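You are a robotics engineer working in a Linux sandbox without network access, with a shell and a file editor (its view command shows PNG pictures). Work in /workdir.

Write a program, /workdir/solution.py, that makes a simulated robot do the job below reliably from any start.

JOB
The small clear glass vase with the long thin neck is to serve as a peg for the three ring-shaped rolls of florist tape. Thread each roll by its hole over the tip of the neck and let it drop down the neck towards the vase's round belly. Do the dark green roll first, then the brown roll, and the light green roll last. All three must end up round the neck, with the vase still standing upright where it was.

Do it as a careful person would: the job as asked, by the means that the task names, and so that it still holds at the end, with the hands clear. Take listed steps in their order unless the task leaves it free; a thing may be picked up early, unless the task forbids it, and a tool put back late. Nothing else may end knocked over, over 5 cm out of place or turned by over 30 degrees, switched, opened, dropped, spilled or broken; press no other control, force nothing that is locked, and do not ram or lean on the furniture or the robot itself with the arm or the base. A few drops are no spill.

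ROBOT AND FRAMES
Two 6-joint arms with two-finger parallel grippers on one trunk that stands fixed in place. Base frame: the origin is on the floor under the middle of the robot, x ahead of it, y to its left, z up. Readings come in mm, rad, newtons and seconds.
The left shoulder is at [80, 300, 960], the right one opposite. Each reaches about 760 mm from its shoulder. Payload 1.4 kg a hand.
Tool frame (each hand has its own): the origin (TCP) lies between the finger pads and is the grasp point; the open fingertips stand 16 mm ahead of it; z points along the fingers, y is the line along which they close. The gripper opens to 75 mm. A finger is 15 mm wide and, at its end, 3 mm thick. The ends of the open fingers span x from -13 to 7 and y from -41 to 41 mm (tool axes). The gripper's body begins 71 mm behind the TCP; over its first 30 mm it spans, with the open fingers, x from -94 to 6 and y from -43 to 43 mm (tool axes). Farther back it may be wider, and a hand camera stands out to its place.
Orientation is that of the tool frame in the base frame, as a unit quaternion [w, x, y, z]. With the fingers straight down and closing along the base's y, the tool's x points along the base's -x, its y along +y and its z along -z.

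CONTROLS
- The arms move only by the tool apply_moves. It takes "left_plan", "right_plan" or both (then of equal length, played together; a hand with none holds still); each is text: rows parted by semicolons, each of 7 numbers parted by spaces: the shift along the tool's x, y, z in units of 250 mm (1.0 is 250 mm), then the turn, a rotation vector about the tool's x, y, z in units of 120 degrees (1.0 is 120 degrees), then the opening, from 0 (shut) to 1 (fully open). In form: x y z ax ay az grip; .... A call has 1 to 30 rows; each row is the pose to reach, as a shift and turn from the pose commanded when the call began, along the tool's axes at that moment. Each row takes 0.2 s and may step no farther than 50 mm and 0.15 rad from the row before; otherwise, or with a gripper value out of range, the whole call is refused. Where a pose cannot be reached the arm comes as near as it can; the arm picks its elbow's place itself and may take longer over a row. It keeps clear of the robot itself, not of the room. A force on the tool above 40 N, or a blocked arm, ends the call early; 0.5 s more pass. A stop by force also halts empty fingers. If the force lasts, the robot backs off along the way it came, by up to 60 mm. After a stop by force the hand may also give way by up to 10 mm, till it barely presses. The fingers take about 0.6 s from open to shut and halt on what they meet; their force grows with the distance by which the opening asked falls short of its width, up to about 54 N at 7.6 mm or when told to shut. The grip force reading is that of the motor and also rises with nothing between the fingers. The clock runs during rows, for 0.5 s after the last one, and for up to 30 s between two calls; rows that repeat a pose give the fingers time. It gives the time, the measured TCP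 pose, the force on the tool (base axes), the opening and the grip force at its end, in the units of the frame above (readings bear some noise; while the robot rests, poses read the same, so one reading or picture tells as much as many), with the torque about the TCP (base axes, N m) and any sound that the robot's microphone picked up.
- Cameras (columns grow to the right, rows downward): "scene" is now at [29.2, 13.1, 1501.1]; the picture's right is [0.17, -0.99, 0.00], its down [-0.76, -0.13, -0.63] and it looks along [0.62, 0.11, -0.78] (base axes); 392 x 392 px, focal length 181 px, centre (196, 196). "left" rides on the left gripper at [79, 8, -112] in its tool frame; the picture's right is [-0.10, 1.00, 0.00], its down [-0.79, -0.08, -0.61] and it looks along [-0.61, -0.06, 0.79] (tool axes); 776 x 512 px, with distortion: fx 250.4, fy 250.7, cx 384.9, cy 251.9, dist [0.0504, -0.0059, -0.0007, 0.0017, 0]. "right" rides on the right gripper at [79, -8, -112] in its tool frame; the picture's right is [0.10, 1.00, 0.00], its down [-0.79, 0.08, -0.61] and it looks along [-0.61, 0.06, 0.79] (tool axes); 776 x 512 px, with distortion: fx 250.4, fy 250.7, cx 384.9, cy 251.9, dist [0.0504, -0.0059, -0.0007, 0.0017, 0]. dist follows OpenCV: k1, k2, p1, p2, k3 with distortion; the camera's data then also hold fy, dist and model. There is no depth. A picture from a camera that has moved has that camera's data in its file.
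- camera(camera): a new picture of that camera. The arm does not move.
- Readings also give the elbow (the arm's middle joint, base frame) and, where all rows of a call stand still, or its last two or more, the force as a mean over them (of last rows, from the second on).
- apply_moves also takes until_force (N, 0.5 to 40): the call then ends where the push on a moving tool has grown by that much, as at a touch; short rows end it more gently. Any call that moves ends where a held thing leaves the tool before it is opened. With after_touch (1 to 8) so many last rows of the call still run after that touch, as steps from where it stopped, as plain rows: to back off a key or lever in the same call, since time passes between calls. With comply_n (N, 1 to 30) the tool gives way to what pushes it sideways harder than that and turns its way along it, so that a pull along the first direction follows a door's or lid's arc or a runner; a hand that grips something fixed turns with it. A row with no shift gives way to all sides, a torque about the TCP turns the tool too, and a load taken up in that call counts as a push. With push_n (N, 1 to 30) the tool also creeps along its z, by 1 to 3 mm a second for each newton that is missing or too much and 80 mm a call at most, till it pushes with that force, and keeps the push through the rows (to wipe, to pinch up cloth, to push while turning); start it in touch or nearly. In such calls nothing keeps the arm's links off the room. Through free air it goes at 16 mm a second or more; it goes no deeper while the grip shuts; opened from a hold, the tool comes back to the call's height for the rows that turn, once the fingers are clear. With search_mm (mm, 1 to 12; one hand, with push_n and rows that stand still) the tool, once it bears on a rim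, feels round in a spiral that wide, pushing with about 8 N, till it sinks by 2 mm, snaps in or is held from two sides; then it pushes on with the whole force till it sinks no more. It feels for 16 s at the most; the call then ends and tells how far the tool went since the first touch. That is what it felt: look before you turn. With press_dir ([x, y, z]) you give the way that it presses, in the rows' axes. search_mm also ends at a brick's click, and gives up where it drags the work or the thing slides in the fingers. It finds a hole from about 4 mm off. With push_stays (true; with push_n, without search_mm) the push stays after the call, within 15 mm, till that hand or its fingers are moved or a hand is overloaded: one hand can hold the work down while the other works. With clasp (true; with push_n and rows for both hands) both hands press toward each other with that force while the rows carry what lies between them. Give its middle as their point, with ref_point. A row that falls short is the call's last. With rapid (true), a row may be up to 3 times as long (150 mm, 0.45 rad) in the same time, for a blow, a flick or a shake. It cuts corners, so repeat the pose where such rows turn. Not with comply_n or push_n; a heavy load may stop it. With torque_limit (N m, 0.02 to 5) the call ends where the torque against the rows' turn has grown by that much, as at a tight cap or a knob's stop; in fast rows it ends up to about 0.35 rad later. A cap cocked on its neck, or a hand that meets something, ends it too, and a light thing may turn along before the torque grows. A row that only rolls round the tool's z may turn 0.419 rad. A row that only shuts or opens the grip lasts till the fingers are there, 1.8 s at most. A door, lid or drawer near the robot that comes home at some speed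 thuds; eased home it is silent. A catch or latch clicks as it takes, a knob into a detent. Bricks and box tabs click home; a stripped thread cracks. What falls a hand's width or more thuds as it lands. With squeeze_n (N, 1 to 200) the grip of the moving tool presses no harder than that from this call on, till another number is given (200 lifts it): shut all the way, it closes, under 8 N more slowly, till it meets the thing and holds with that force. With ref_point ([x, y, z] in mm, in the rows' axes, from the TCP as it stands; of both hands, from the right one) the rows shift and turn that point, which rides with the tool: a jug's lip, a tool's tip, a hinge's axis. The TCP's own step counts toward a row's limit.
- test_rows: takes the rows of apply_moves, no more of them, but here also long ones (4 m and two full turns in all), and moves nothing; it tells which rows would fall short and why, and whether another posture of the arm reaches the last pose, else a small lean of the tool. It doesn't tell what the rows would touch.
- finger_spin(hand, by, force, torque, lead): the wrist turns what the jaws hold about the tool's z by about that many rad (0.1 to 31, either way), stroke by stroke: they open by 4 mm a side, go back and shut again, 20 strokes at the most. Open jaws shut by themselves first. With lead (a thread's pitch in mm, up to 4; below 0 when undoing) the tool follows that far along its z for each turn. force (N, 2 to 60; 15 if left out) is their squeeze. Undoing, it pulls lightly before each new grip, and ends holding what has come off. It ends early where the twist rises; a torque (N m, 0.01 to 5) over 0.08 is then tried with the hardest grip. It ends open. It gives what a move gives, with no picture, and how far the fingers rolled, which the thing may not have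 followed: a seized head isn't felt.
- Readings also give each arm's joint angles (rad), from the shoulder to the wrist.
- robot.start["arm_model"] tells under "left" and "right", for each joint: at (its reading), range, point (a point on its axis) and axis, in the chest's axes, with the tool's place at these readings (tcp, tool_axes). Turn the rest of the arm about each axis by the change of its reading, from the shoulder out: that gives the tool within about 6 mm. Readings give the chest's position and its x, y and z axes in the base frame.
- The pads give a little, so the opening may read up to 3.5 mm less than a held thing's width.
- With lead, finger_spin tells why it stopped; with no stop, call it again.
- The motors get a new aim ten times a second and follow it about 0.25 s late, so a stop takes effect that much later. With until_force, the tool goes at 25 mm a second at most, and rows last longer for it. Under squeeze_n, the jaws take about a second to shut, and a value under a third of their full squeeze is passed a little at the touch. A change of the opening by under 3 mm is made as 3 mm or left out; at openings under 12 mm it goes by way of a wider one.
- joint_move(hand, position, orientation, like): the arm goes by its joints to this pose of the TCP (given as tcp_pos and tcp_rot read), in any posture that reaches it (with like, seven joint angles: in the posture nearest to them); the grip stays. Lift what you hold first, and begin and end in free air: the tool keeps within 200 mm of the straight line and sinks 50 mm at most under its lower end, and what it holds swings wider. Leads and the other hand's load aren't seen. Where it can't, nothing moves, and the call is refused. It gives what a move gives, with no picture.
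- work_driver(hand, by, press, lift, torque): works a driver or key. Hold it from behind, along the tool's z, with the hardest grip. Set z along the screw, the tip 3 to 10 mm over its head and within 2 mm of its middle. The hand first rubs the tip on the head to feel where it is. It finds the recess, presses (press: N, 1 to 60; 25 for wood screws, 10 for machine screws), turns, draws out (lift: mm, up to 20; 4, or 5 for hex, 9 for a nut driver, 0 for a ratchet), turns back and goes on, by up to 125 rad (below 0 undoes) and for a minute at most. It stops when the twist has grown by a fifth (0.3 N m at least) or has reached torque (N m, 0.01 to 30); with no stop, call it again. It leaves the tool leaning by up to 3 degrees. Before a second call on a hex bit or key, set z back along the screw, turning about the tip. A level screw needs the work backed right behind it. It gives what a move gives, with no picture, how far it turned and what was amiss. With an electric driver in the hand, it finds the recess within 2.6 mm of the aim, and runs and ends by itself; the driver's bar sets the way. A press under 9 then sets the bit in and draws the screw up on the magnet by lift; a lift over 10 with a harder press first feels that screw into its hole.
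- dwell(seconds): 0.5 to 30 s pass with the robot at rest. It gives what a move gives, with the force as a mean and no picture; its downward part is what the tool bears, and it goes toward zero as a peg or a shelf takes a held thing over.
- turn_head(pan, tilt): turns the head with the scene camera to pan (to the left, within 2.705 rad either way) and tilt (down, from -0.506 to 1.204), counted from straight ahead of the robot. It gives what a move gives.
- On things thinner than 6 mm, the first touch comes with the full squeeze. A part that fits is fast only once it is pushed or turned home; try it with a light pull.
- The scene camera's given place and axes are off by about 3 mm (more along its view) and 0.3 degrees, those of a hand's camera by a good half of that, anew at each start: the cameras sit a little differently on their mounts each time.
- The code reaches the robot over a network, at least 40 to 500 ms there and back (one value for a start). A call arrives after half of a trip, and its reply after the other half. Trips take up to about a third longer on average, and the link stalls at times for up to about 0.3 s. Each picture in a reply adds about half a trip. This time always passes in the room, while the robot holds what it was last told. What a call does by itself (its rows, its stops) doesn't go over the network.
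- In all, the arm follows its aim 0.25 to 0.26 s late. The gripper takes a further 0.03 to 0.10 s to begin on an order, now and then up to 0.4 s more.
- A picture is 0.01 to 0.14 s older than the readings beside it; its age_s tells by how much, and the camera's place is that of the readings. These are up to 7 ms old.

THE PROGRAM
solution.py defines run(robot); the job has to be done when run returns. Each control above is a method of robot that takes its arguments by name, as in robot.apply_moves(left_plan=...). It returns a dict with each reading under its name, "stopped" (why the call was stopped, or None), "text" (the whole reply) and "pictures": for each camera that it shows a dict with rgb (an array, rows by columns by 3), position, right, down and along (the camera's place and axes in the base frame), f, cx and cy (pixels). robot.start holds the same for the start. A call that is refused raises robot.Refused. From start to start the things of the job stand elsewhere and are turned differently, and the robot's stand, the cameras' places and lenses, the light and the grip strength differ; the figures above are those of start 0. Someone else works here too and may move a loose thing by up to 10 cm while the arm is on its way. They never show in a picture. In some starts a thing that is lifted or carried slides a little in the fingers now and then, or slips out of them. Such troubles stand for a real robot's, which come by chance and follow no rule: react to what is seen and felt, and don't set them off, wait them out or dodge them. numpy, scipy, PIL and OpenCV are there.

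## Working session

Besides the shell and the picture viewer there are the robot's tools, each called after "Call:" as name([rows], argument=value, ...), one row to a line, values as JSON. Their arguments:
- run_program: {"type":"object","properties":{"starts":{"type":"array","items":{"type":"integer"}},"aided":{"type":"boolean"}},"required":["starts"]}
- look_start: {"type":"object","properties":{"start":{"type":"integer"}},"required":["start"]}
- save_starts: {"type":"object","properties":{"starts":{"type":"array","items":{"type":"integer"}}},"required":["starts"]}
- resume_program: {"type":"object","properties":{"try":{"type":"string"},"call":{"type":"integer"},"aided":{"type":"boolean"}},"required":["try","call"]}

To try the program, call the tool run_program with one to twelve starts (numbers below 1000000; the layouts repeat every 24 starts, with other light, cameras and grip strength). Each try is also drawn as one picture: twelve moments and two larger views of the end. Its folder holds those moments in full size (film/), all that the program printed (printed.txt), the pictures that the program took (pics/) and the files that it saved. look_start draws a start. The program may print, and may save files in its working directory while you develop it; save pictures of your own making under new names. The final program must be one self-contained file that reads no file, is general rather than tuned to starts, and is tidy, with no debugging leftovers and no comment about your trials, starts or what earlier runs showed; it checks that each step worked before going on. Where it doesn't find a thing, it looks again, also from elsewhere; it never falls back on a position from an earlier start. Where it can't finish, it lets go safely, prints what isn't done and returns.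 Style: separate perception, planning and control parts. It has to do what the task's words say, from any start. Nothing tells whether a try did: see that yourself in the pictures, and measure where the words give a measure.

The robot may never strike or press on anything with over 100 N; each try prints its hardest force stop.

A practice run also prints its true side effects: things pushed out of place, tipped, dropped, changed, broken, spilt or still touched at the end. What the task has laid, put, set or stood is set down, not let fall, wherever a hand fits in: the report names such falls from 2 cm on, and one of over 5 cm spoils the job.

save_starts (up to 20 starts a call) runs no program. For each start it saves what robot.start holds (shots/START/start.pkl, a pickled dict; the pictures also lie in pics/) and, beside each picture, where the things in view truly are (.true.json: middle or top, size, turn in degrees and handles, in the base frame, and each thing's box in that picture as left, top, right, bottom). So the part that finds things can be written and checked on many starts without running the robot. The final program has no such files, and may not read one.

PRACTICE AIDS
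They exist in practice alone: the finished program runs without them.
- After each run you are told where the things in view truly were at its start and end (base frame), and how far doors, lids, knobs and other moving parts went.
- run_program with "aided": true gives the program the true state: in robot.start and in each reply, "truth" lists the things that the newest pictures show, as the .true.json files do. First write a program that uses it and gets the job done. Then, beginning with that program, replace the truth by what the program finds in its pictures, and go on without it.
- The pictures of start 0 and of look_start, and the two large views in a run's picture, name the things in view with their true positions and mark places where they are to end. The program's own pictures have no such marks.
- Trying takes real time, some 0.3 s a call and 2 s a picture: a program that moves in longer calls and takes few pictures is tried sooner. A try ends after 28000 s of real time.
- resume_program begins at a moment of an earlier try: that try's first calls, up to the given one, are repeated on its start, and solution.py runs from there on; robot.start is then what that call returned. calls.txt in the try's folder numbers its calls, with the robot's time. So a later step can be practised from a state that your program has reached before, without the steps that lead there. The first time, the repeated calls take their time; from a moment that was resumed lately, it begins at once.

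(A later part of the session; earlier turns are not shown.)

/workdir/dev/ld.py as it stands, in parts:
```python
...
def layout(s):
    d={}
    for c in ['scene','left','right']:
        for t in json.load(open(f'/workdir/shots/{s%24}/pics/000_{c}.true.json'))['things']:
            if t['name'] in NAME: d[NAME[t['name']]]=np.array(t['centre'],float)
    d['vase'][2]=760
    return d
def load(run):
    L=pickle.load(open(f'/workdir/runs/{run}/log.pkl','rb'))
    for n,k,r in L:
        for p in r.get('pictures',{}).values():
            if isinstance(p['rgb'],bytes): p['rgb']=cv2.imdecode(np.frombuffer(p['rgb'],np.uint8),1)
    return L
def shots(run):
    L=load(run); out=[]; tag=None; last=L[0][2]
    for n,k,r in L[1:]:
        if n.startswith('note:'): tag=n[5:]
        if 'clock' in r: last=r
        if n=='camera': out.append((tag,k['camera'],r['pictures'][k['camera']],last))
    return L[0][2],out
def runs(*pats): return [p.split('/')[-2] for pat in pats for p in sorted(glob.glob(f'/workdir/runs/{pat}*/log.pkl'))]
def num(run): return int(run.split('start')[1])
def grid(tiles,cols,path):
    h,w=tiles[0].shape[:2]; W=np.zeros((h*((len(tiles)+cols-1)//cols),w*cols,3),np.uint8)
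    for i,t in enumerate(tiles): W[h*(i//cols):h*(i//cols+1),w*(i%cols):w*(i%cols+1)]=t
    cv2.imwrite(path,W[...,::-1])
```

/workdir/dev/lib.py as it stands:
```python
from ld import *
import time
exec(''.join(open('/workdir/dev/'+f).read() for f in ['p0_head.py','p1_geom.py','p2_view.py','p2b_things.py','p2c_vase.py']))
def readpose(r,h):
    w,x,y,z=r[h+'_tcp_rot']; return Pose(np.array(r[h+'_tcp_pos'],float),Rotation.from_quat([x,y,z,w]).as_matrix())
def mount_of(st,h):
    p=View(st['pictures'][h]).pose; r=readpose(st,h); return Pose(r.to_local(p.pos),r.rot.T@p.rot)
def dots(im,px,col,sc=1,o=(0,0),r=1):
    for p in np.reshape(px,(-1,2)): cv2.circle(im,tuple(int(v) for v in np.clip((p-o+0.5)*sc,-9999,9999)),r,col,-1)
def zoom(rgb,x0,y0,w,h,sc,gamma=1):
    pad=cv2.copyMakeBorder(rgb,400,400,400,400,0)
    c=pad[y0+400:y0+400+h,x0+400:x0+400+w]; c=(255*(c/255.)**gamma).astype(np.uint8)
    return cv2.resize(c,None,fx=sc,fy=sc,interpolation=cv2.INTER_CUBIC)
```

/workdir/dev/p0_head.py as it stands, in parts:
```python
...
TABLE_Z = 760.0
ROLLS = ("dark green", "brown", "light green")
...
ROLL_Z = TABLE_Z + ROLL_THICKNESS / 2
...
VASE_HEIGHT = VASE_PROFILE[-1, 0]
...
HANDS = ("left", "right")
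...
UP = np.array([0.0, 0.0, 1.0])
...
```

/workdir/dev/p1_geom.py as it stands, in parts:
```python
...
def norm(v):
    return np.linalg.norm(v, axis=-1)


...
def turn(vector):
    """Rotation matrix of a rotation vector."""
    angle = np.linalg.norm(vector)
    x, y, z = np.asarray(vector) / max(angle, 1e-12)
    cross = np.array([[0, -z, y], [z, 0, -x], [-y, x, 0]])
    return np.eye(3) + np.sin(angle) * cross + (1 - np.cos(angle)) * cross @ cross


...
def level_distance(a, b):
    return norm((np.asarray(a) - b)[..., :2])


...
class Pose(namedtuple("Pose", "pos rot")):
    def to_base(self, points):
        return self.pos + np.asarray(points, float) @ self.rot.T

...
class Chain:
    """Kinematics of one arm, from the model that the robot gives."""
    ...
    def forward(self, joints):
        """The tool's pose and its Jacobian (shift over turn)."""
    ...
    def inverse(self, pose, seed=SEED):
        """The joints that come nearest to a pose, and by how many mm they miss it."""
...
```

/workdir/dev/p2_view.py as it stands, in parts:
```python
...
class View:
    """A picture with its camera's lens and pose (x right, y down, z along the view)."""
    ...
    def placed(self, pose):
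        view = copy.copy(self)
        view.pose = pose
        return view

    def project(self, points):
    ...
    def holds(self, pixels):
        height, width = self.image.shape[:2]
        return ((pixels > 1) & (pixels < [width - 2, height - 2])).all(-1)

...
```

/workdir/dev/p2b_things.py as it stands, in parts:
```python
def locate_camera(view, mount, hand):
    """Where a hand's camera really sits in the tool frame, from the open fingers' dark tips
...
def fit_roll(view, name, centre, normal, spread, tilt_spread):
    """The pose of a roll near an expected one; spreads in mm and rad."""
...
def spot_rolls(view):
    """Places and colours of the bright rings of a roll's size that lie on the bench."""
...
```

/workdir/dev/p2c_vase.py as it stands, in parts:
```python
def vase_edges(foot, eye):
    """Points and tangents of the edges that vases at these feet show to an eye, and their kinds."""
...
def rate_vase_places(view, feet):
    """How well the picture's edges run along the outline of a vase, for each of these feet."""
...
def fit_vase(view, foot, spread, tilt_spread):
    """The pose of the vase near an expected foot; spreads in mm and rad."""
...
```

View /tmp/a.png

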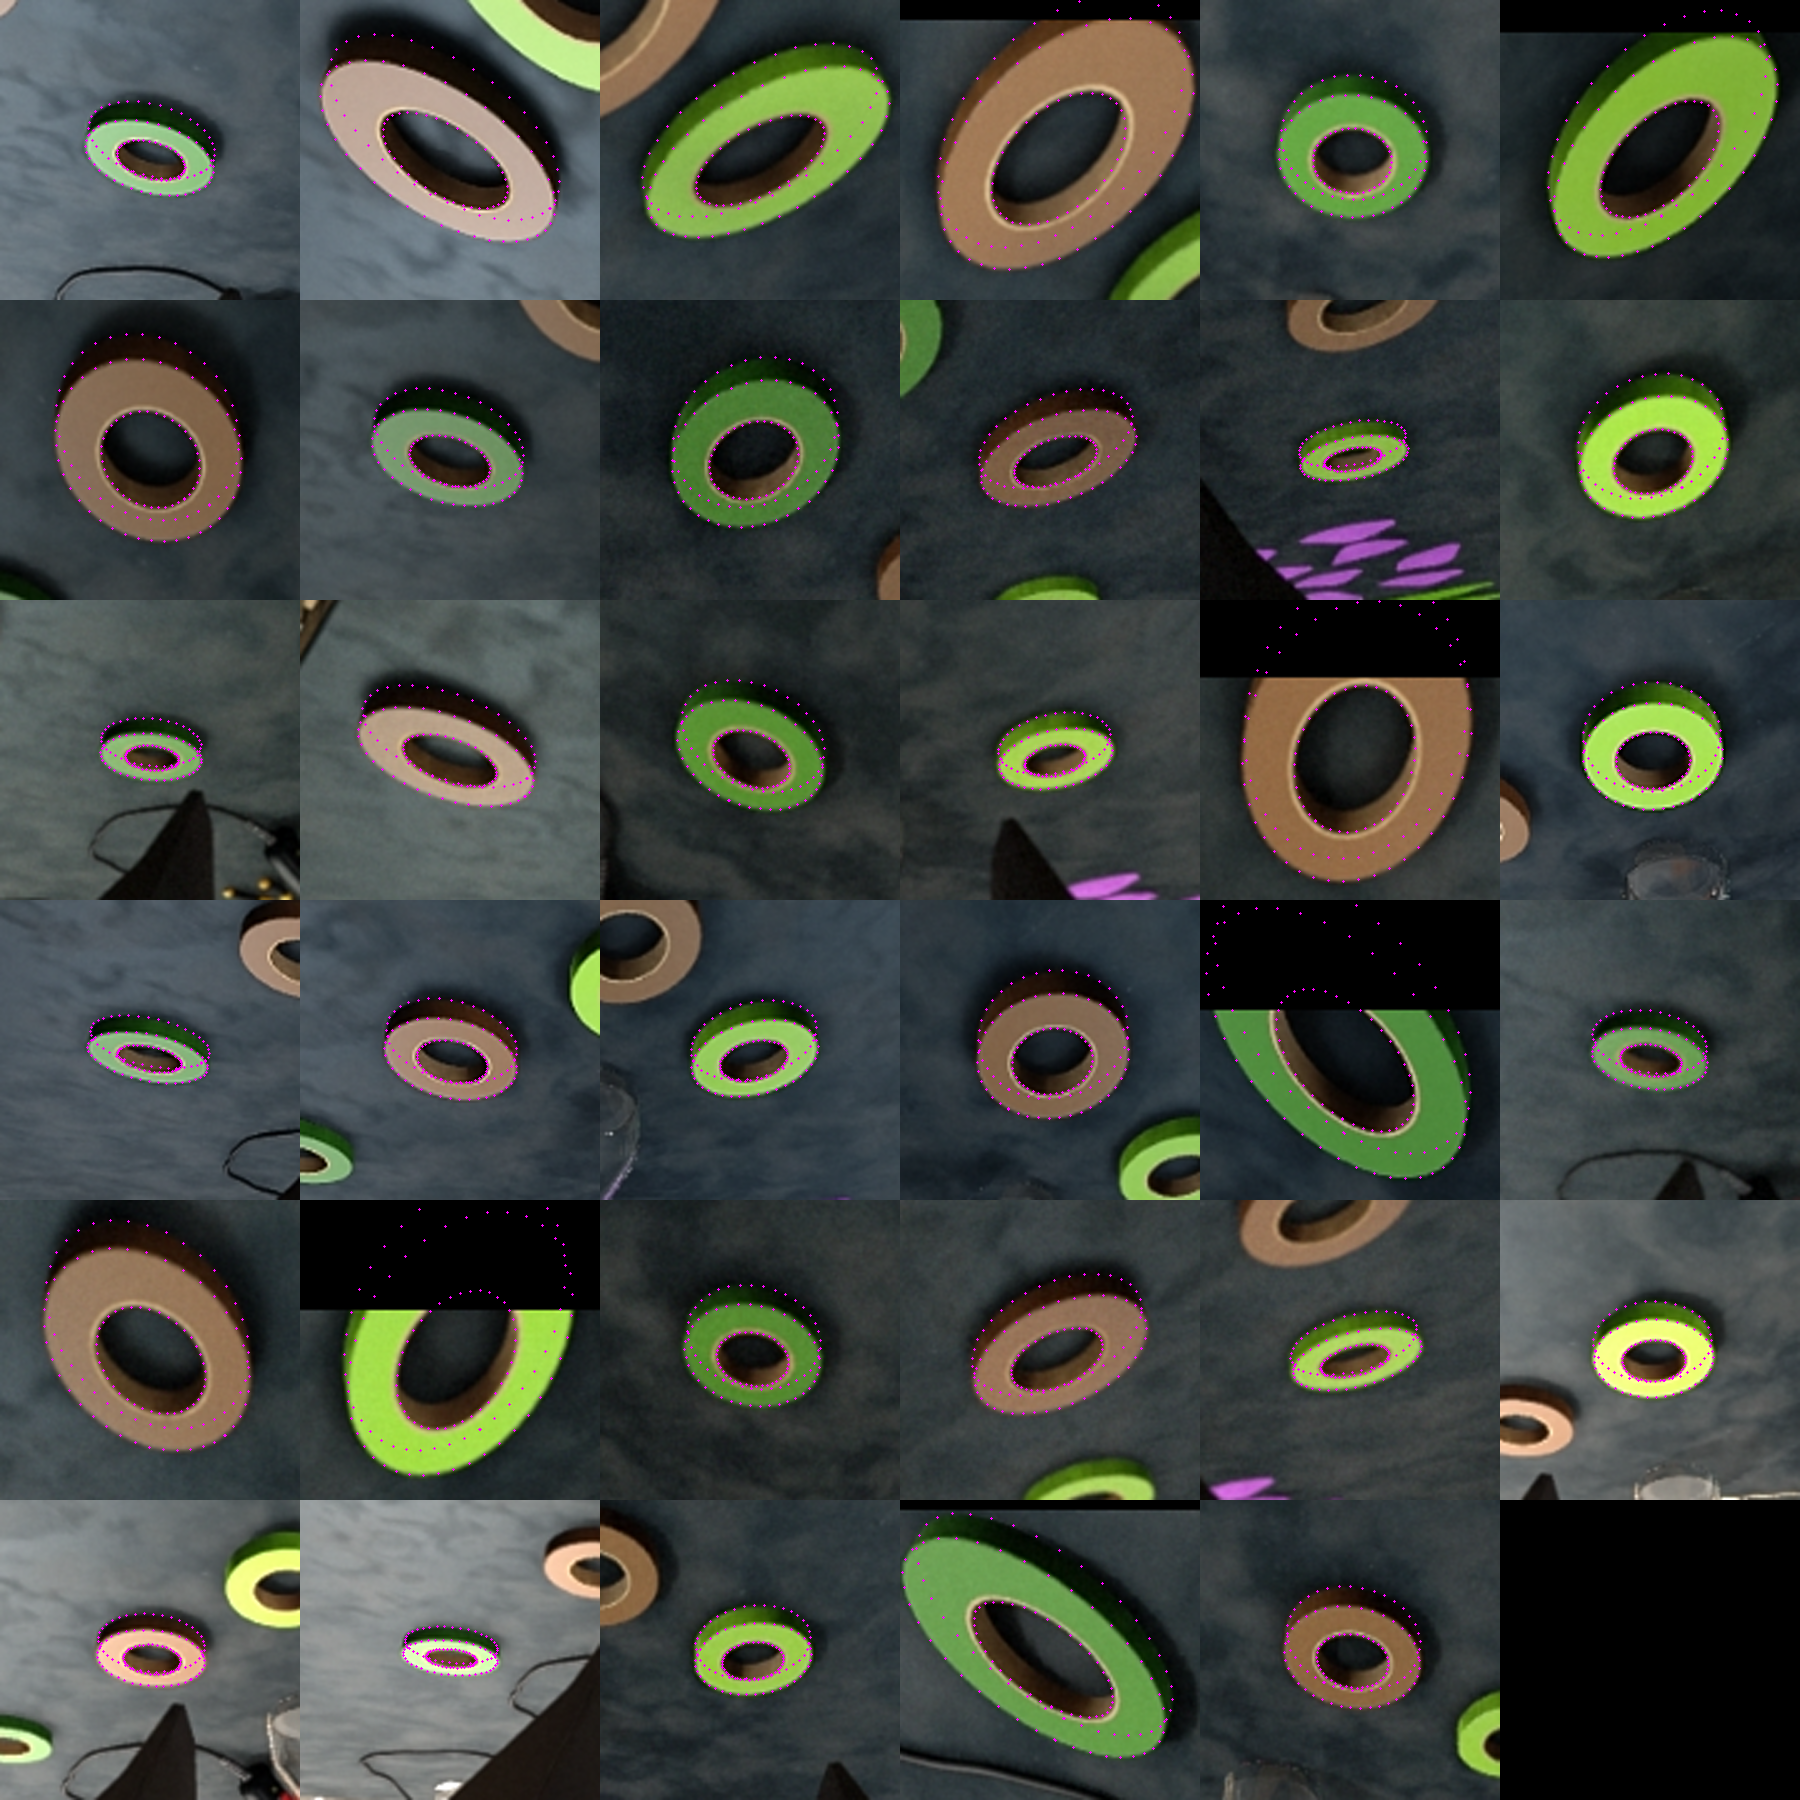

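```bash
cd /workdir/dev; cat > t1.py <<'E'
from lib import *
rows={}; np.set_printoptions(precision=2)
def add(tag,v,T,run):
    for pos,col,bench,sc in spot_rolls(v):
        k=min(ROLLS,key=lambda k:norm(T[k]-pos)); d=norm(T[k]-pos)
        if d>(16 if tag[:5]=='scene' else 50): k='none'
        g=np.mean([ (lambda im:im[im.max(2)<250].mean(0))(v.image)],0)
        c=col/bench*[0.85,1,1.08]
        hue=lambda c: np.degrees(np.arctan2(np.sqrt(3)*(c[1]-c[2]),2*c[0]-c[1]-c[2]))
        if k=='none' and sc>0.3 and tag[:5]=='scene': print(run,pos,col,bench,sc,d)
        rows.setdefault((tag,k),[]).append([sc,d,hue(col),hue(c),col[1]/bench[1],(col.max()-col.min())/col.max(),*(bench/bench[1])[[0,2]]])
for run in runs('006','007'):
    st,S=shots(run); T=layout(num(run))
    for tag,c,p,last in S:
        if tag in('scene','survey2'): add(tag,View(p),T,run)
for s in range(32):
    add('scene0',View(pickle.load(open(f'/workdir/shots/{s}/start.pkl','rb'))['pictures']['scene']),layout(s),s)
for k in sorted(rows):
    a=np.array(rows[k]); print(k,len(a),'min',a.min(0),'max',a.max(0))
E
python3 t1.py
cat > p3_world.py <<'E'
class World:
    """Kalman filter over the places of the things and the errors of both arms' joint readings.

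    An arm's errors are an offset for each joint and a sag of the three joints that bear its weight.
    """

    ERROR_MEAN = np.array([0, 0, 0, 0, 0, 0, 0, 0, 0]) / 1000
    ERROR_SPREAD = np.array([15, 15, 20, 40, 40, 40, 15, 15, 15]) / 1000
    WOBBLE = np.array([1.5, 2, 2.5, 4, 4, 4]) / 1000        # what these leave unexplained, rad

    def __init__(self):
        self.slot = {hand: slice(9 * i, 9 * i + 9) for i, hand in enumerate(HANDS)}
        self.slot.update({name: slice(18 + 2 * i, 20 + 2 * i) for i, name in enumerate(ROLLS + ("vase",))})
        self.state = np.r_[self.ERROR_MEAN, self.ERROR_MEAN, np.zeros(8)]
        self.covariance = np.diag(np.r_[self.ERROR_SPREAD, self.ERROR_SPREAD, np.full(8, 1000)] ** 2)

    @staticmethod
    def error_basis(jacobian):
        return np.hstack([np.eye(6), np.diag(jacobian[2] / -500)[:, 1:4]])

    def joint_errors(self, hand, jacobian):
        return self.error_basis(jacobian) @ self.state[self.slot[hand]]

    def place(self, name):
        """The middle of a lying roll, or of the vase's lip."""
        return np.r_[self.state[self.slot[name]], TABLE_Z + VASE_HEIGHT if name == "vase" else ROLL_Z]

    def put(self, name, place, spread):
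        slot = self.slot[name]
        self.state[slot] = place[:2]
        self.covariance[slot] = self.covariance[:, slot] = 0
        self.covariance[slot, slot] = np.eye(2) * spread ** 2

    def sensitivity(self, arm, name):
        """How a sighting's place and lean depend on the state, and their scatter beyond that."""
        pose, jacobian = arm.chain.forward(arm.joints)
        turns = jacobian[3:].T
        by_joint = np.vstack([jacobian[:3] + np.cross(turns, self.place(name) - pose.pos).T,
                              np.cross(turns, UP).T[:2]])
        by_state = np.zeros((5, len(self.state)))
        by_state[:, self.slot[arm.hand]] = -by_joint @ self.error_basis(jacobian)
        by_state[:2, self.slot[name]] = np.eye(2)
        return by_state, by_joint * self.WOBBLE ** 2 @ by_joint.T

    def spread(self, arm, name):
        """How far from its believed place an arm may see a thing."""
        by_state, scatter = self.sensitivity(arm, name)
        return np.sqrt(np.diag(by_state @ self.covariance @ by_state.T + scatter))

    def learn(self, arm, name, ring):
        """Take in a sighting of an upright thing; False if it doesn't agree with what is known."""
        by_state, scatter = self.sensitivity(arm, name)
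        gap = np.r_[ring.centre - self.place(name), ring.normal[:2]]
        weight = np.linalg.inv(by_state @ self.covariance @ by_state.T + scatter + ring.covariance)
        self.last = gap, gap @ weight @ gap
        if gap @ weight @ gap > 40:
            return False
        gain = self.covariance @ by_state.T @ weight
        self.state += gain @ gap
        self.covariance -= gain @ by_state @ self.covariance
        return True


E
sed -i "s/'p2c_vase.py'\]/'p2c_vase.py','p3_world.py']/" lib.py
cat >> lib.py <<'E'
class OffArm:
    def __init__(s,st,h,W): s.hand=h; s.chain=Chain(st,h); s.mount=mount_of(st,h); s.W=W
    def at(s,r): s.joints=s.chain.inverse(readpose(r,s.hand),np.array(r[s.hand+'_joint angles'])[Chain.JOINTS])[0]
    def cam(s):
        p=s.chain.forward(s.joints+s.W.joint_errors(s.hand,s.chain.forward(s.joints)[1]))[0]
        return Pose(p.to_base(s.mount.pos),p.rot@s.mount.rot)
def calibrated(run,truth=True,verbose=False):
    st,S=shots(run); T=layout(num(run)); W=World(); A={h:OffArm(st,h,W) for h in HANDS}
    for k in ROLLS: W.put(k,T[k],0.3 if truth else 6)
    W.put('vase',T['vase'],0.3 if truth else 6)
    for tag,c,p,last in S[:2]: A[c].mount=locate_camera(View(p),A[c].mount,c)
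    for tag,c,p,last in S:
        if tag not in('survey','survey2','observe'): continue
        a=A[c]; a.at(last); v=View(p)
        for k in ROLLS:
            sp=W.spread(a,k); w=v.placed(a.cam())
            if not w.holds(w.project(W.place(k))): continue
            f=fit_roll(w,k,W.place(k),UP,np.hypot(sp[:3],3),np.hypot(sp[3:].max(),0.02))
            ok=f.support>0.3 and W.learn(a,k,f)
            if verbose: print(run,tag,c,k,round(f.support,2),ok,sp*[1,1,1,57,57],W.last[0]*[1,1,1,57,57],round(W.last[1]))
    return st,S,T,W,A
E
cat > t3.py <<'E'
from lib import *
X=[]
for i,run in enumerate(runs('006','007')):
    st,S,T,W,A=calibrated(run,verbose=i in(0,3))
    X+=list(W.state[:18].reshape(2,9)*1000)
X=np.array(X); print(X); print(X.mean(0),X.std(0)); print(np.sqrt(np.diag(W.covariance))[:9]*1000)
E
python3 t3.py
```

```text
('scene', 'brown') 39 min [ 0.74  1.   25.47 22.12  2.05  0.35  0.68  0.89] max [ 0.95 10.44 31.84 30.39  2.95  0.55  0.92  1.24]
('scene', 'dark green') 39 min [ 0.7   2.   85.87 84.76  2.46  0.39  0.69  0.9 ] max [  0.94  12.65 113.65 104.78   3.61   0.58   0.93   1.25]
('scene', 'light green') 39 min [ 1.01  1.   75.76 72.33  3.92  0.52  0.7   0.91] max [ 1.3  10.44 93.56 89.31  6.13  0.62  0.93  1.24]
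('scene', 'none') 17 min [   0.1   142.08   22.81 -154.81    1.13    0.09    0.79    0.88] max [  0.17 466.48  64.72  44.84   2.3    0.61   0.96   1.15]
('scene0', 'brown') 32 min [ 0.72  1.   22.52 11.31  2.06  0.32  0.74  0.88] max [ 0.99  7.81 31.41 31.09  3.14  0.6   1.01  1.17]
('scene0', 'dark green') 31 min [ 0.63  0.   83.43 88.49  2.55  0.39  0.74  0.88] max [  1.02   9.49 106.3  110.38   4.34   0.57   0.98   1.16]
('scene0', 'light green') 24 min [ 0.13  1.41 73.36 73.73  2.2   0.37  0.76  0.88] max [ 1.28 11.05 92.9  95.15  6.31  0.6   0.99  1.17]
('scene0', 'none') 10 min [   0.1    45.1  -161.81 -178.34    1.14    0.05    0.78    0.78] max [  0.19 503.23 174.72  41.15   2.63   0.62   1.08   1.13]
('survey2', 'brown') 25 min [ 0.45  1.   21.74 22.32  1.64  0.18  0.79  0.89] max [ 0.79 43.46 33.83 31.26  2.6   0.53  0.98  1.11]
('survey2', 'dark green') 23 min [ 0.21  2.24 79.58 91.57  1.71  0.23  0.71  0.9 ] max [  0.92  48.88 110.16 126.33   4.03   0.65   0.99   1.22]
('survey2', 'light green') 23 min [ 0.17  3.16 61.09 66.34  2.65  0.46  0.75  0.88] max [ 1.17 46.86 89.63 92.6   6.76  0.69  0.98  1.12]
('survey2', 'none') 25 min [   0.1    56.64 -173.9  -173.93    0.86    0.09    0.79    0.87] max [  0.81 436.47 153.14 135.28   3.72   0.66   1.29   1.19]
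006_start96 survey left dark green 0.33 True [23.  18.5 19.1  2.7  2.4] [-10.9   2.   -7.    1.   -0.4] 0
006_start96 survey left brown 0.62 True [4.  4.8 4.2 1.  0.9] [ 1.8  1.5 -3.7 -0.6 -0.6] 1
006_start96 survey left light green 0.77 True [3.3 2.7 2.5 0.6 0.6] [ 2.4  1.   1.5 -0.4 -0.1] 1
006_start96 survey2 left dark green 0.64 True [3.  2.5 3.3 0.6 0.5] [ 2.3 -2.5 -0.1 -0.2 -0.4] 2
006_start96 survey2 left brown 0.53 True [2.7 2.5 2.2 0.5 0.4] [ 1.6 -0.7 -1.4 -0.4 -0.4] 2
006_start96 observe left dark green 0.59 True [2.9 2.2 3.2 0.6 0.3] [ 6.2  1.3  2.7 -0.7  0. ] 5
006_start96 survey right dark green 0.62 True [20.6 18.5 15.   2.7  2.4] [11.  16.1  6.  -2.6 -2.8] 3
006_start96 survey right brown 0.63 True [3.6 4.8 3.1 0.6 0.9] [-0.   3.  -2.  -0.6 -0.8] 2
006_start96 survey right light green 0.73 True [3.4 2.5 2.4 0.5 0.6] [-0.9 -0.   1.9 -0.4 -0.7] 2
006_start96 survey2 right dark green 0.59 True [3.3 2.4 2.8 0.5 0.5] [ 0.2 -0.8  1.9 -0.9 -0.5] 3
006_start96 survey2 right brown 0.53 True [2.5 2.5 1.9 0.5 0.4] [-0.   1.4  0.5 -0.4 -0.5] 1
006_start96 survey2 right light green 0.69 True [2.5 2.  1.9 0.4 0.4] [ 1.   0.5  1.3 -0.5 -0.3] 1
006_start96 observe right light green 0.43 True [2.6 2.1 2.4 0.5 0.3] [-1.3 -0.3 -3.7  0.2 -0.3] 2
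007_start101 survey left dark green 0.56 True [25.8 18.4 23.1  2.7  2.4] [  5.  -13.5 -17.3   1.8   1.5] 5
007_start101 survey left brown 0.53 True [4.8 4.6 4.6 0.9 0.7] [ 6.3  1.1 -0.4 -1.  -0.4] 2
007_start101 survey left light green 0.72 True [4.  3.  3.3 0.6 0.5] [-0.1  4.4  3.8 -0.5  0.2] 4
007_start101 survey2 left dark green 0.66 True [3.3 3.1 3.7 0.5 0.5] [3.3 0.9 3.2 0.1 0.3] 2
007_start101 survey2 left brown 0.65 True [2.8 2.5 2.6 0.5 0.4] [2.2 1.8 1.9 0.  0.1] 1
007_start101 survey2 left light green 0.73 True [2.7 2.2 2.4 0.4 0.4] [-0.2  3.3  3.4 -0.2  0.2] 5
007_start101 observe left dark green 0.64 True [2.9 2.3 3.2 0.6 0.3] [ 0.7 -1.7  4.1  0.5 -0. ] 3
007_start101 observe left brown 0.55 True [2.6 2.  2.2 0.5 0.3] [ 0.3 -1.3  2.3  0.4 -0.2] 3
007_start101 survey right dark green 0.59 True [20.2 18.3 13.2  2.7  2.4] [-0.  -5.1 -9.2  1.8  2.5] 5
007_start101 survey right brown 0.62 True [6.1 2.6 3.5 0.6 0.8] [-7.2  2.9 -5.3  1.1  0.3] 5
007_start101 survey right light green 0.62 True [4.2 2.4 3.1 0.5 0.5] [-3.7  2.4 -1.7  0.4  0.3] 2
007_start101 survey2 right dark green 0.42 True [3.2 2.7 2.4 0.5 0.5] [ 2.3 -1.3  4.6  0.9  0.4] 5
007_start101 survey2 right brown 0.59 True [2.5 2.1 2.3 0.4 0.4] [ 1.9  1.4  1.   0.6 -0.3] 3
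007_start101 survey2 right light green 0.7 True [2.6 2.  2.5 0.4 0.4] [ 0.7  0.4  1.3  0.5 -0.2] 1
007_start101 observe right light green 0.62 True [2.6 2.  2.9 0.5 0.3] [ 2.4  3.4  8.4  0.6 -0.4] 16
[[ -8.8 -12.7   4.7  -6.8 -15.6  33.7  -2.3  10.   12.2]
 [  6.1  13.4 -24.   47.9  36.8   1.7   9.7  -2.7   1.6]
 [  1.1 -15.9   6.3 -12.    0.9 -38.3  -2.   11.7   5.5]
 [ -5.7 -17.9  -3.8   4.  -12.1 -11.8   6.5  11.    6.8]
 [  6.4 -14.1   0.5 -14.3   8.2 -47.    2.    7.8   5.6]
 [ -3.   10.5 -16.2  34.    4.7  33.8   2.4  -4.    0.2]
 [  1.3 -22.8  -2.    0.2   0.7 -13.9   4.9  12.    5. ]
 [ -4.7 -43.   16.4 -36.6 -13.1  72.4  -1.2  23.8   6.2]
 [ 14.5 -27.1   7.2 -24.3  32.3  13.5   3.9   8.2   2.2]
 [-10.5  -1.8 -14.7  35.3  -0.8   0.1  13.9  -3.2  -1.4]
 [ 10.6  -3.6 -10.9  15.7  30.  -23.7   7.8  -1.    0.9]
 [ -3.9   0.1  -8.2  20.9   2.   55.    2.1  -0.6   0.5]
 [  1.7   0.3  -1.5   4.3   4.4 -32.4  -0.3   3.8   5.2]
 [ -0.6  19.9 -24.   52.7  20.9  34.    4.8  -5.8   5.8]
 [  0.1 -14.5   7.5 -10.3   6.4  36.   -3.8  11.2   5.6]
 [ 12.6  -4.9  -9.4  15.4  35.5  -4.4   2.9   6.    9. ]
 [ 13.3 -24.6   2.2 -20.2  19.    8.9 -13.    9.5   5.6]
 [  1.6  -0.9  -6.4  11.2   6.8  -5.7   0.3   1.7   2.9]
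 [ -3.4  -8.   -4.7   7.9  -9.2  -0.7   3.4   7.3   8.6]
 [ 10.8  12.1 -17.1  31.5  38.8  19.7   4.5  -5.5   0.9]
 [ -4.7 -33.7  14.5 -33.2 -40.5  18.1 -22.7  12.1   4. ]
 [  2.5  -0.3  -8.7  20.    5.5 -49.6   6.   -5.2  -6.2]
 [  7.2 -13.5   5.5 -19.3  -2.  -78.1   0.6  10.3   1.6]
 [ -7.4 -20.9 -11.5  14.3 -27.1  -7.4   4.6  12.   10.4]
 [ 15.9 -16.6  -4.2 -14.3  29.6 -29.1   4.9   8.3   4.1]
 [  3.9 -14.5   9.4 -22.  -16.7 -69.7  -5.5   8.9   2.6]]
[ 2.2 -9.8 -3.6  3.9  5.6 -3.3  1.3  5.7  4.1] [ 7.4 14.6 10.6 23.9 20.1 36.   7.   7.2  3.8]
[ 3.3  8.9 11.4  8.8  4.7  5.2  8.8 12.3 13.6]
```

```bash
cd /workdir/dev; sed -i 's/ERROR_MEAN = np.array(\[0, 0, 0, 0, 0, 0, 0, 0, 0\])/ERROR_MEAN = np.array([0, -8, -3, 0, 0, 0, 0, 6, 4])/' p3_world.py
cat > t4.py <<'E'
from lib import *
tiles=[]; maps=[]; np.set_printoptions(precision=2)
X,Y=np.meshgrid(np.arange(520,860,3.),np.arange(-260,300,3.),indexing='ij'); F=np.dstack([X,Y,0*X+760]).reshape(-1,3)
for run in runs('006','007'):
    st,S,T,W,A=calibrated(run); tot=0; out=[]; first=True; M=[]
    for tag,c,p,last in S:
        v=View(p)
        if tag in('survey2','observe'): A[c].at(last); v=v.placed(A[c].cam())
        if tag=='survey2' or (tag=='scene' and first):
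            first=False; t=time.time(); m=rate_vase_places(v,F).reshape(X.shape); k=m.argmax(); d=level_distance(F,T['vase']).reshape(X.shape)
            out.append((round(float(m[d<10].max()),2),round(float(m[d>30].max()),2),int(d.flat[k]))); M.append(m)
            tot=tot+cv2.dilate(m,np.ones((3,3)))
        if tag=='observe':
            f=fit_vase(v,T['vase'],[4,4,4],0.01)
            print('   ',c,f.centre-T['vase']-[0,0,150],v.pose.rot.T@(f.centre-T['vase']-[0,0,150]),np.degrees(f.normal[:2]),np.sqrt(np.diag(f.covariance))*[1,1,1,57,57],np.array([f.support[:64].mean(),f.support[64:96].mean(),f.support[96:].mean()]))
            g=v.project(T['vase']+[0,0,75]).astype(int); im=zoom(p['rgb'],g[0]-50,g[1]-95,100,170,3,0.7)
            P=vase_edges(T['vase'],v.pose.pos)[0]; P=f.centre+(P-T['vase']-[0,0,150])@turn([-f.normal[1],f.normal[0],0]).T
            dots(im,v.project(P),(255,255,0),3,g-[50,95]); tiles.append(im[::-1,::-1])
    print(run,out,'sum',round(tot[d<10].max(),2),round(tot[d>30].max(),2),int(d.flat[tot.argmax()]),round(time.time()-t,1))
grid(tiles[:18],6,'/tmp/a.png')
E
python3 t4.py
```

```text
    left [ 3.5  -0.52  3.42] [2.96 3.39 1.98] [-0.32 -0.14] [0.7  1.   0.45 0.23 0.31] [0.79 0.78 0.81]
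    left [ 6.12 -2.56  2.13] [4.12 0.53 5.59] [-0.54  0.05] [0.98 1.4  0.28 0.28 0.37] [0.75 0.35 0.83]
    right [-0.3  -0.44 -3.  ] [ 0.24 -3.03 -0.17] [-0.08  0.16] [0.74 1.11 0.47 0.25 0.34] [0.73 0.66 0.79]
    right [ 0.94  0.78 -0.6 ] [-0.37 -0.82  1.02] [-0.34 -0.2 ] [0.58 0.82 0.27 0.24 0.31] [0.74 0.61 0.73]
006_start96 [(0.39, 0.37, 2), (0.65, 0.36, 4), (0.44, 0.35, 5)] sum 1.48 0.92 2 0.7
    left [ 2.27 -0.85  1.08] [1.75 1.01 1.72] [-0.05  0.01] [0.69 1.06 0.47 0.23 0.32] [0.72 0.77 0.82]
    left [ 4.37 -1.44  0.77] [ 3.2  -0.46  3.35] [-0.14  0.31] [0.94 1.45 0.3  0.27 0.38] [0.74 0.33 0.78]
    right [1.07 2.89 1.34] [0.3  1.58 2.95] [-0.27 -0.17] [0.71 1.09 0.47 0.24 0.33] [0.78 0.73 0.82]
    right [5.5  2.95 0.07] [-3.35 -1.48  5.06] [-0.34 -0.21] [0.94 1.44 0.3  0.27 0.38] [0.77 0.36 0.81]
006_start97 [(0.29, 0.43, 170), (0.6, 0.32, 3), (0.61, 0.39, 4)] sum 1.49 0.75 3 0.8
    left [ 3.94 -2.42  1.22] [2.54 0.61 4.01] [-0.16  0.24] [0.6  0.9  0.34 0.22 0.31] [0.72 0.76 0.82]
    right [ 1.57  3.37 -2.41] [ 0.42 -2.55  3.6 ] [ 0.08 -0.3 ] [0.64 0.93 0.33 0.25 0.33] [0.77 0.66 0.71]
007_start100 [(0.22, 0.34, 159), (0.45, 0.34, 2), (0.52, 0.33, 5)] sum 1.18 0.93 3 0.7
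    left [ 3.07 -1.85  1.14] [1.92 0.73 3.15] [-0.    0.17] [0.59 0.9  0.33 0.22 0.31] [0.74 0.78 0.85]
    right [5.91 4.61 1.67] [-2.76  0.77  7.12] [ 0.17 -0.35] [0.63 0.87 0.33 0.23 0.3 ] [0.79 0.74 0.84]
007_start101 [(0.39, 0.47, 134), (0.58, 0.36, 2), (0.66, 0.37, 1)] sum 1.64 1.01 1 0.6
    left [ 5.57 -7.43  2.35] [1.38 1.73 9.32] [-0.59  0.5 ] [0.64 0.95 0.35 0.23 0.32] [0.73 0.73 0.73]
    right [-0.23  4.86 -0.93] [ 2.66 -0.91  4.08] [-0.1  -0.21] [0.64 0.99 0.34 0.24 0.34] [0.72 0.65 0.71]
007_start102 [(0.45, 0.33, 7), (0.51, 0.34, 3), (0.2, 0.23, 261)] sum 1.15 0.84 4 0.5
    left [-0.18 -2.2   0.2 ] [-1.54  0.31  1.56] [-0.11  0.4 ] [0.75 0.78 0.32 0.27 0.28] [0.81 0.79 0.83]
    right [ 2.07  1.2  -0.83] [-0.98 -0.96  2.12] [-0.22 -0.22] [0.68 0.88 0.33 0.26 0.31] [0.78 0.72 0.78]
007_start103 [(0.41, 0.34, 16), (0.58, 0.46, 7), (0.33, 0.3, 1)] sum 1.33 0.87 7 0.7
    left [ 2.63 -3.01 -0.03] [ 0.63 -0.33  3.93] [-0.22  0.57] [0.66 0.91 0.34 0.25 0.31] [0.69 0.72 0.75]
    right [ 0.65  0.98 -1.27] [-0.03 -1.29  1.15] [-0.36 -0.1 ] [0.65 0.93 0.31 0.25 0.33] [0.79 0.72 0.81]
007_start104 [(0.39, 0.39, 16), (0.48, 0.34, 5), (0.51, 0.38, 8)] sum 1.4 0.97 12 0.9
    left [ 3.18 -3.25 -0.02] [ 1.1  -0.41  4.39] [0.03 0.28] [0.63 0.92 0.34 0.24 0.32] [0.65 0.67 0.77]
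    right [ 2.45  2.72 -0.57] [-0.73 -0.78  3.55] [-0.08 -0.14] [0.62 0.93 0.33 0.24 0.32] [0.69 0.7  0.79]
007_start105 [(0.4, 0.42, 117), (0.47, 0.31, 5), (0.51, 0.26, 5)] sum 1.38 0.95 5 0.7
    left [ 4.84 -1.84  5.47] [3.89 4.68 4.44] [-0.07  0.41] [0.74 1.06 0.41 0.27 0.37] [0.59 0.38 0.63]
    right [ 3.12  3.07 -1.69] [-1.09 -2.02  4.09] [-0.21 -0.29] [0.63 0.92 0.33 0.23 0.32] [0.76 0.71 0.79]
007_start107 [(0.26, 0.38, 201), (0.65, 0.35, 4), (0.41, 0.29, 5)] sum 1.32 0.86 3 0.6
    left [ 2.49 -2.47  0.25] [ 1.01 -0.04  3.37] [-0.22  0.16] [0.62 0.91 0.34 0.23 0.31] [0.7  0.71 0.78]
    right [ 2.47  3.24 -3.22] [-0.28 -3.36  3.95] [-0.01 -0.15] [0.66 0.96 0.35 0.25 0.33] [0.73 0.68 0.73]
007_start108 [(0.43, 0.42, 11), (0.63, 0.33, 4), (0.46, 0.36, 4)] sum 1.49 1.03 2 0.6
    left [-4.74 -7.14 -0.95] [-7.86 -0.79  3.47] [0.43 0.03] [0.89 1.25 0.43 0.26 0.34] [0.59 0.44 0.63]
    right [ 0.93  2.67 -0.34] [ 0.45 -0.44  2.78] [ 0.11 -0.21] [0.61 0.96 0.34 0.24 0.34] [0.68 0.63 0.65]
007_start109 [(0.36, 0.35, 15), (0.62, 0.42, 4), (0.37, 0.3, 6)] sum 1.35 0.95 6 0.7
    left [ 3.58 -3.49 -0.94] [ 1.51 -1.55  4.6 ] [0.34 0.46] [0.56 0.89 0.32 0.21 0.3 ] [0.75 0.78 0.84]
    right [2.98 4.5  1.39] [-0.64  0.84  5.47] [-0.17 -0.15] [0.62 0.94 0.36 0.23 0.32] [0.67 0.61 0.66]
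007_start98 [(0.36, 0.38, 102), (0.56, 0.33, 3), (0.45, 0.33, 3)] sum 1.36 0.88 3 0.7
    left [ 2.66 -4.04 -0.29] [ 0.35 -0.67  4.79] [0.28 0.48] [0.6  0.89 0.33 0.23 0.31] [0.71 0.7  0.77]
    right [ 4.44  6.62 -2.74] [-0.6  -3.47  7.66] [ 0.07 -0.45] [0.57 0.93 0.33 0.22 0.31] [0.76 0.76 0.81]
007_start99 [(0.23, 0.37, 211), (0.66, 0.38, 4), (0.56, 0.28, 4)] sum 1.45 0.87 4 1.0
```

View /tmp/a.png

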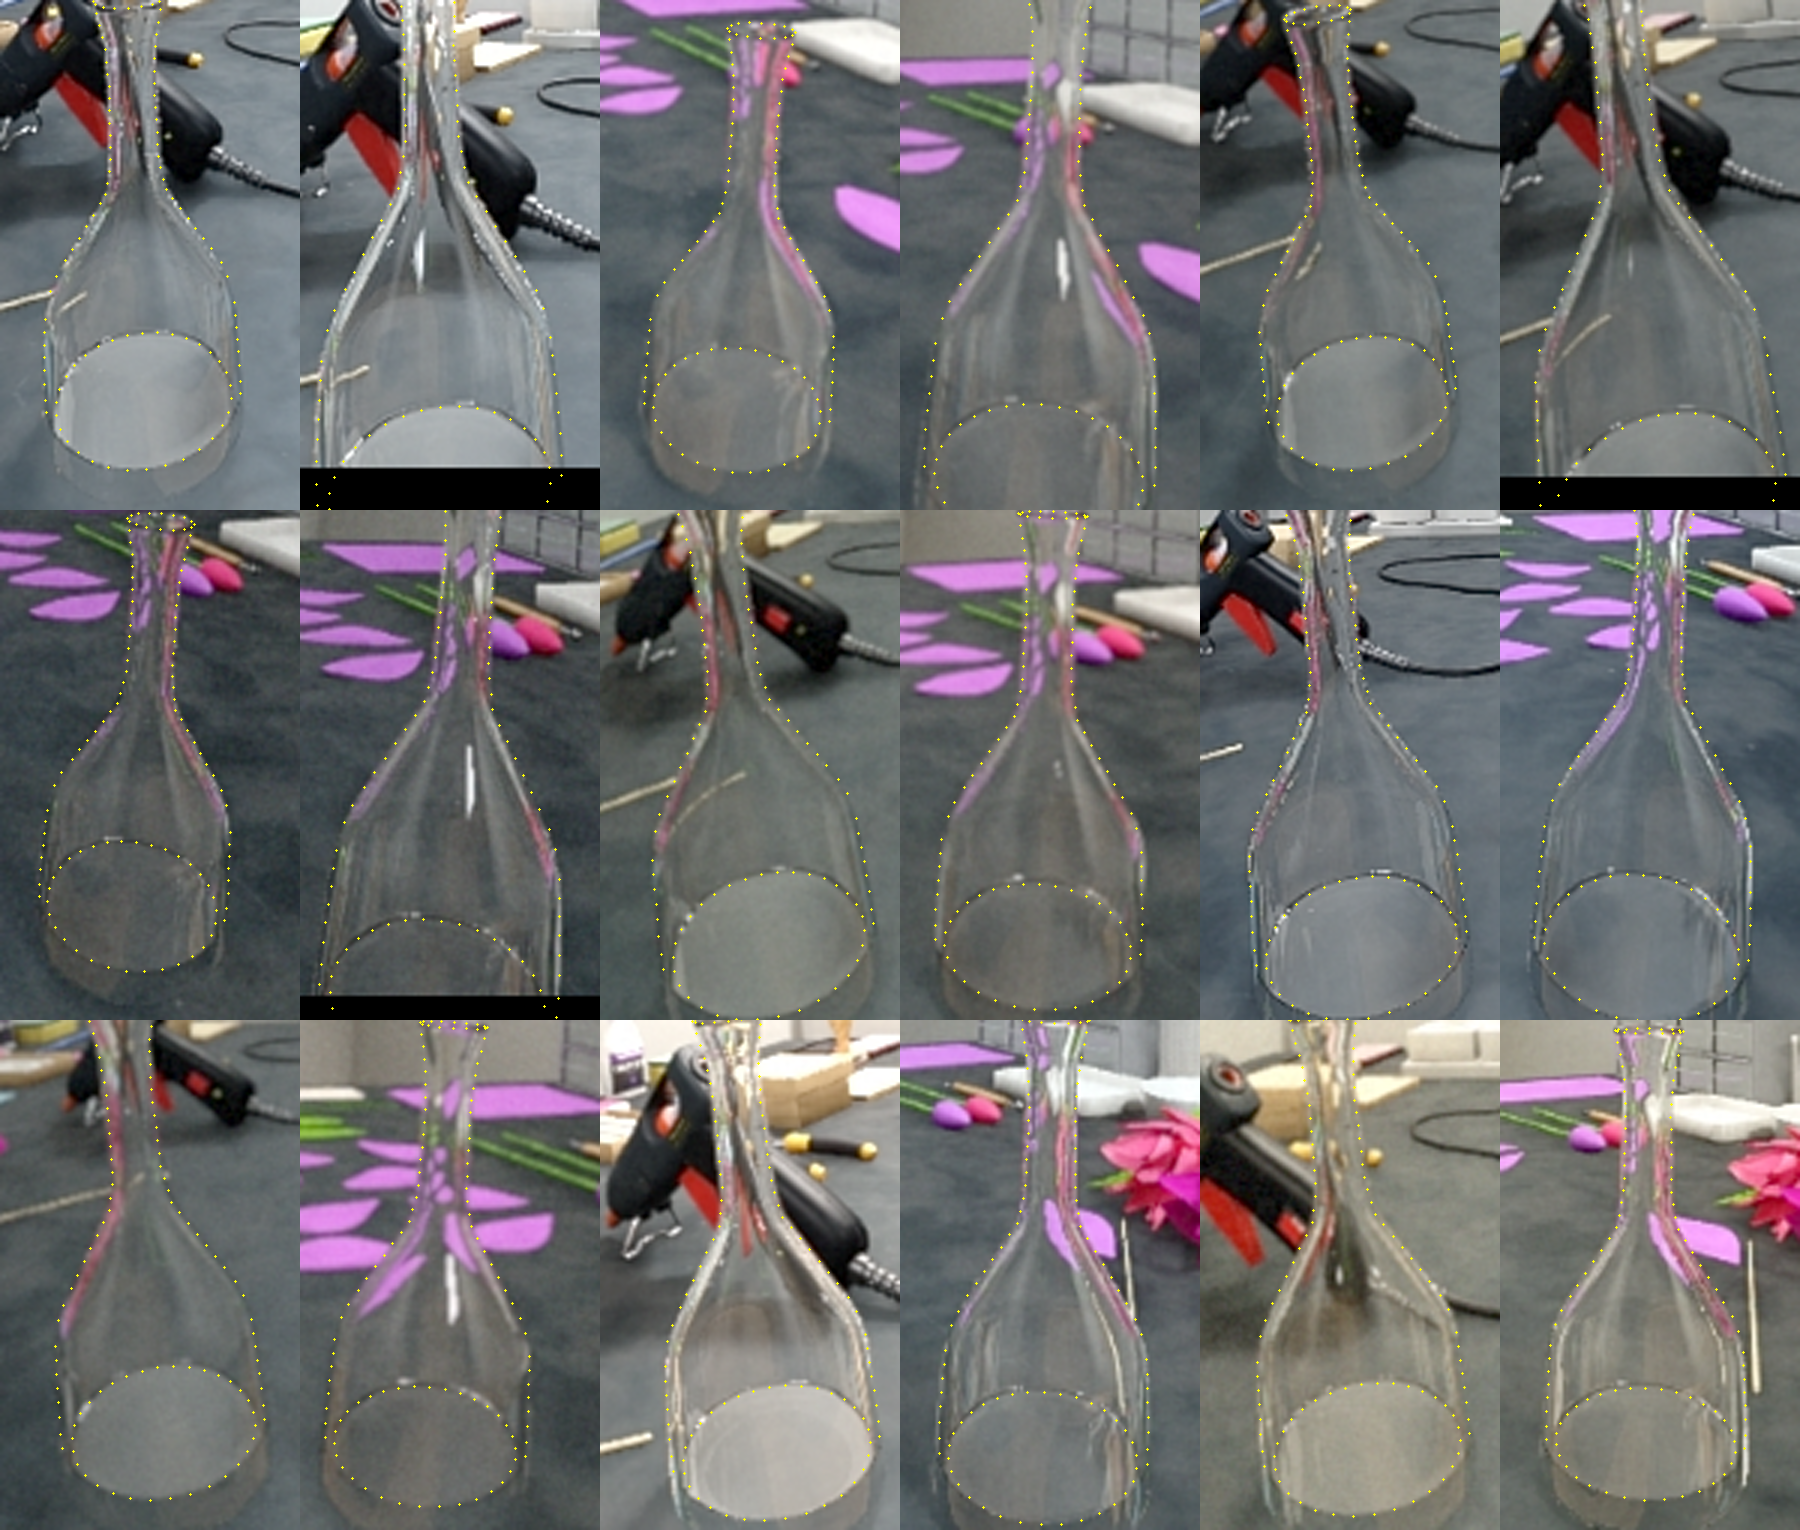

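```bash
cd /workdir/dev; cat > t5.py <<'E'
from lib import *
np.set_printoptions(precision=2)
import itertools
R=[]
for run in runs('006','007'):
    st,S,T,W,A=calibrated(run)
    for tag,c,p,last in S:
        if tag not in('survey2','survey'): continue
        A[c].at(last); v=View(p).placed(A[c].cam()); out=[]
        for gam in (1,2.2):
            w=v.placed(v.pose); w.image=(255*(v.image/255)**gam)*(1 if gam==1 else 1.8)
            F={k:fit_roll(w,k,T[k],UP,[8,8,8],0.05) for k in ROLLS}
            if gam==1: ok=[k for k in ROLLS if F[k].support>0.5]
            if len(ok)<2: break
            out.append(100*(sum(norm(F[a].centre-F[b].centre) for a,b in itertools.combinations(ok,2))/sum(norm(T[a]-T[b]) for a,b in itertools.combinations(ok,2))-1))
        if len(out)==2: R.append(out+[np.mean([norm(T[k]-v.pose.pos) for k in ok]),len(ok)])
R=np.array(R); print(R[R[:,2].argsort()][::2]); print(R.mean(0),R.std(0))
E
python3 t5.py
```

```text
[[  0.35   1.13 320.14   3.  ]
 [  0.39   1.93 350.69   3.  ]
 [  0.12   0.78 364.99   3.  ]
 [  0.29   0.38 366.72   3.  ]
 [  1.92   4.23 370.     2.  ]
 [  0.89   2.64 372.93   3.  ]
 [  0.81   1.07 376.85   2.  ]
 [  1.31   4.89 387.54   2.  ]
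 [ -0.19   0.38 388.29   3.  ]
 [  0.45  -0.22 391.59   3.  ]
 [  0.49   1.81 394.93   3.  ]
 [  0.21   0.85 395.9    3.  ]
 [  1.12   1.71 410.36   3.  ]
 [  0.17   0.43 414.93   3.  ]
 [  0.65   2.69 416.28   3.  ]
 [  1.26   2.57 421.71   2.  ]
 [  0.44  -0.14 428.1    3.  ]
 [  2.26   0.97 428.97   2.  ]
 [  0.27   0.82 431.15   3.  ]
 [ -0.39  -1.09 432.98   2.  ]
 [  0.87   0.33 452.2    2.  ]
 [  0.45   0.93 454.7    3.  ]
 [  2.44   2.9  478.22   3.  ]]
[  0.79   1.54 404.34   2.57] [ 1.    1.91 36.55  0.5 ]
```

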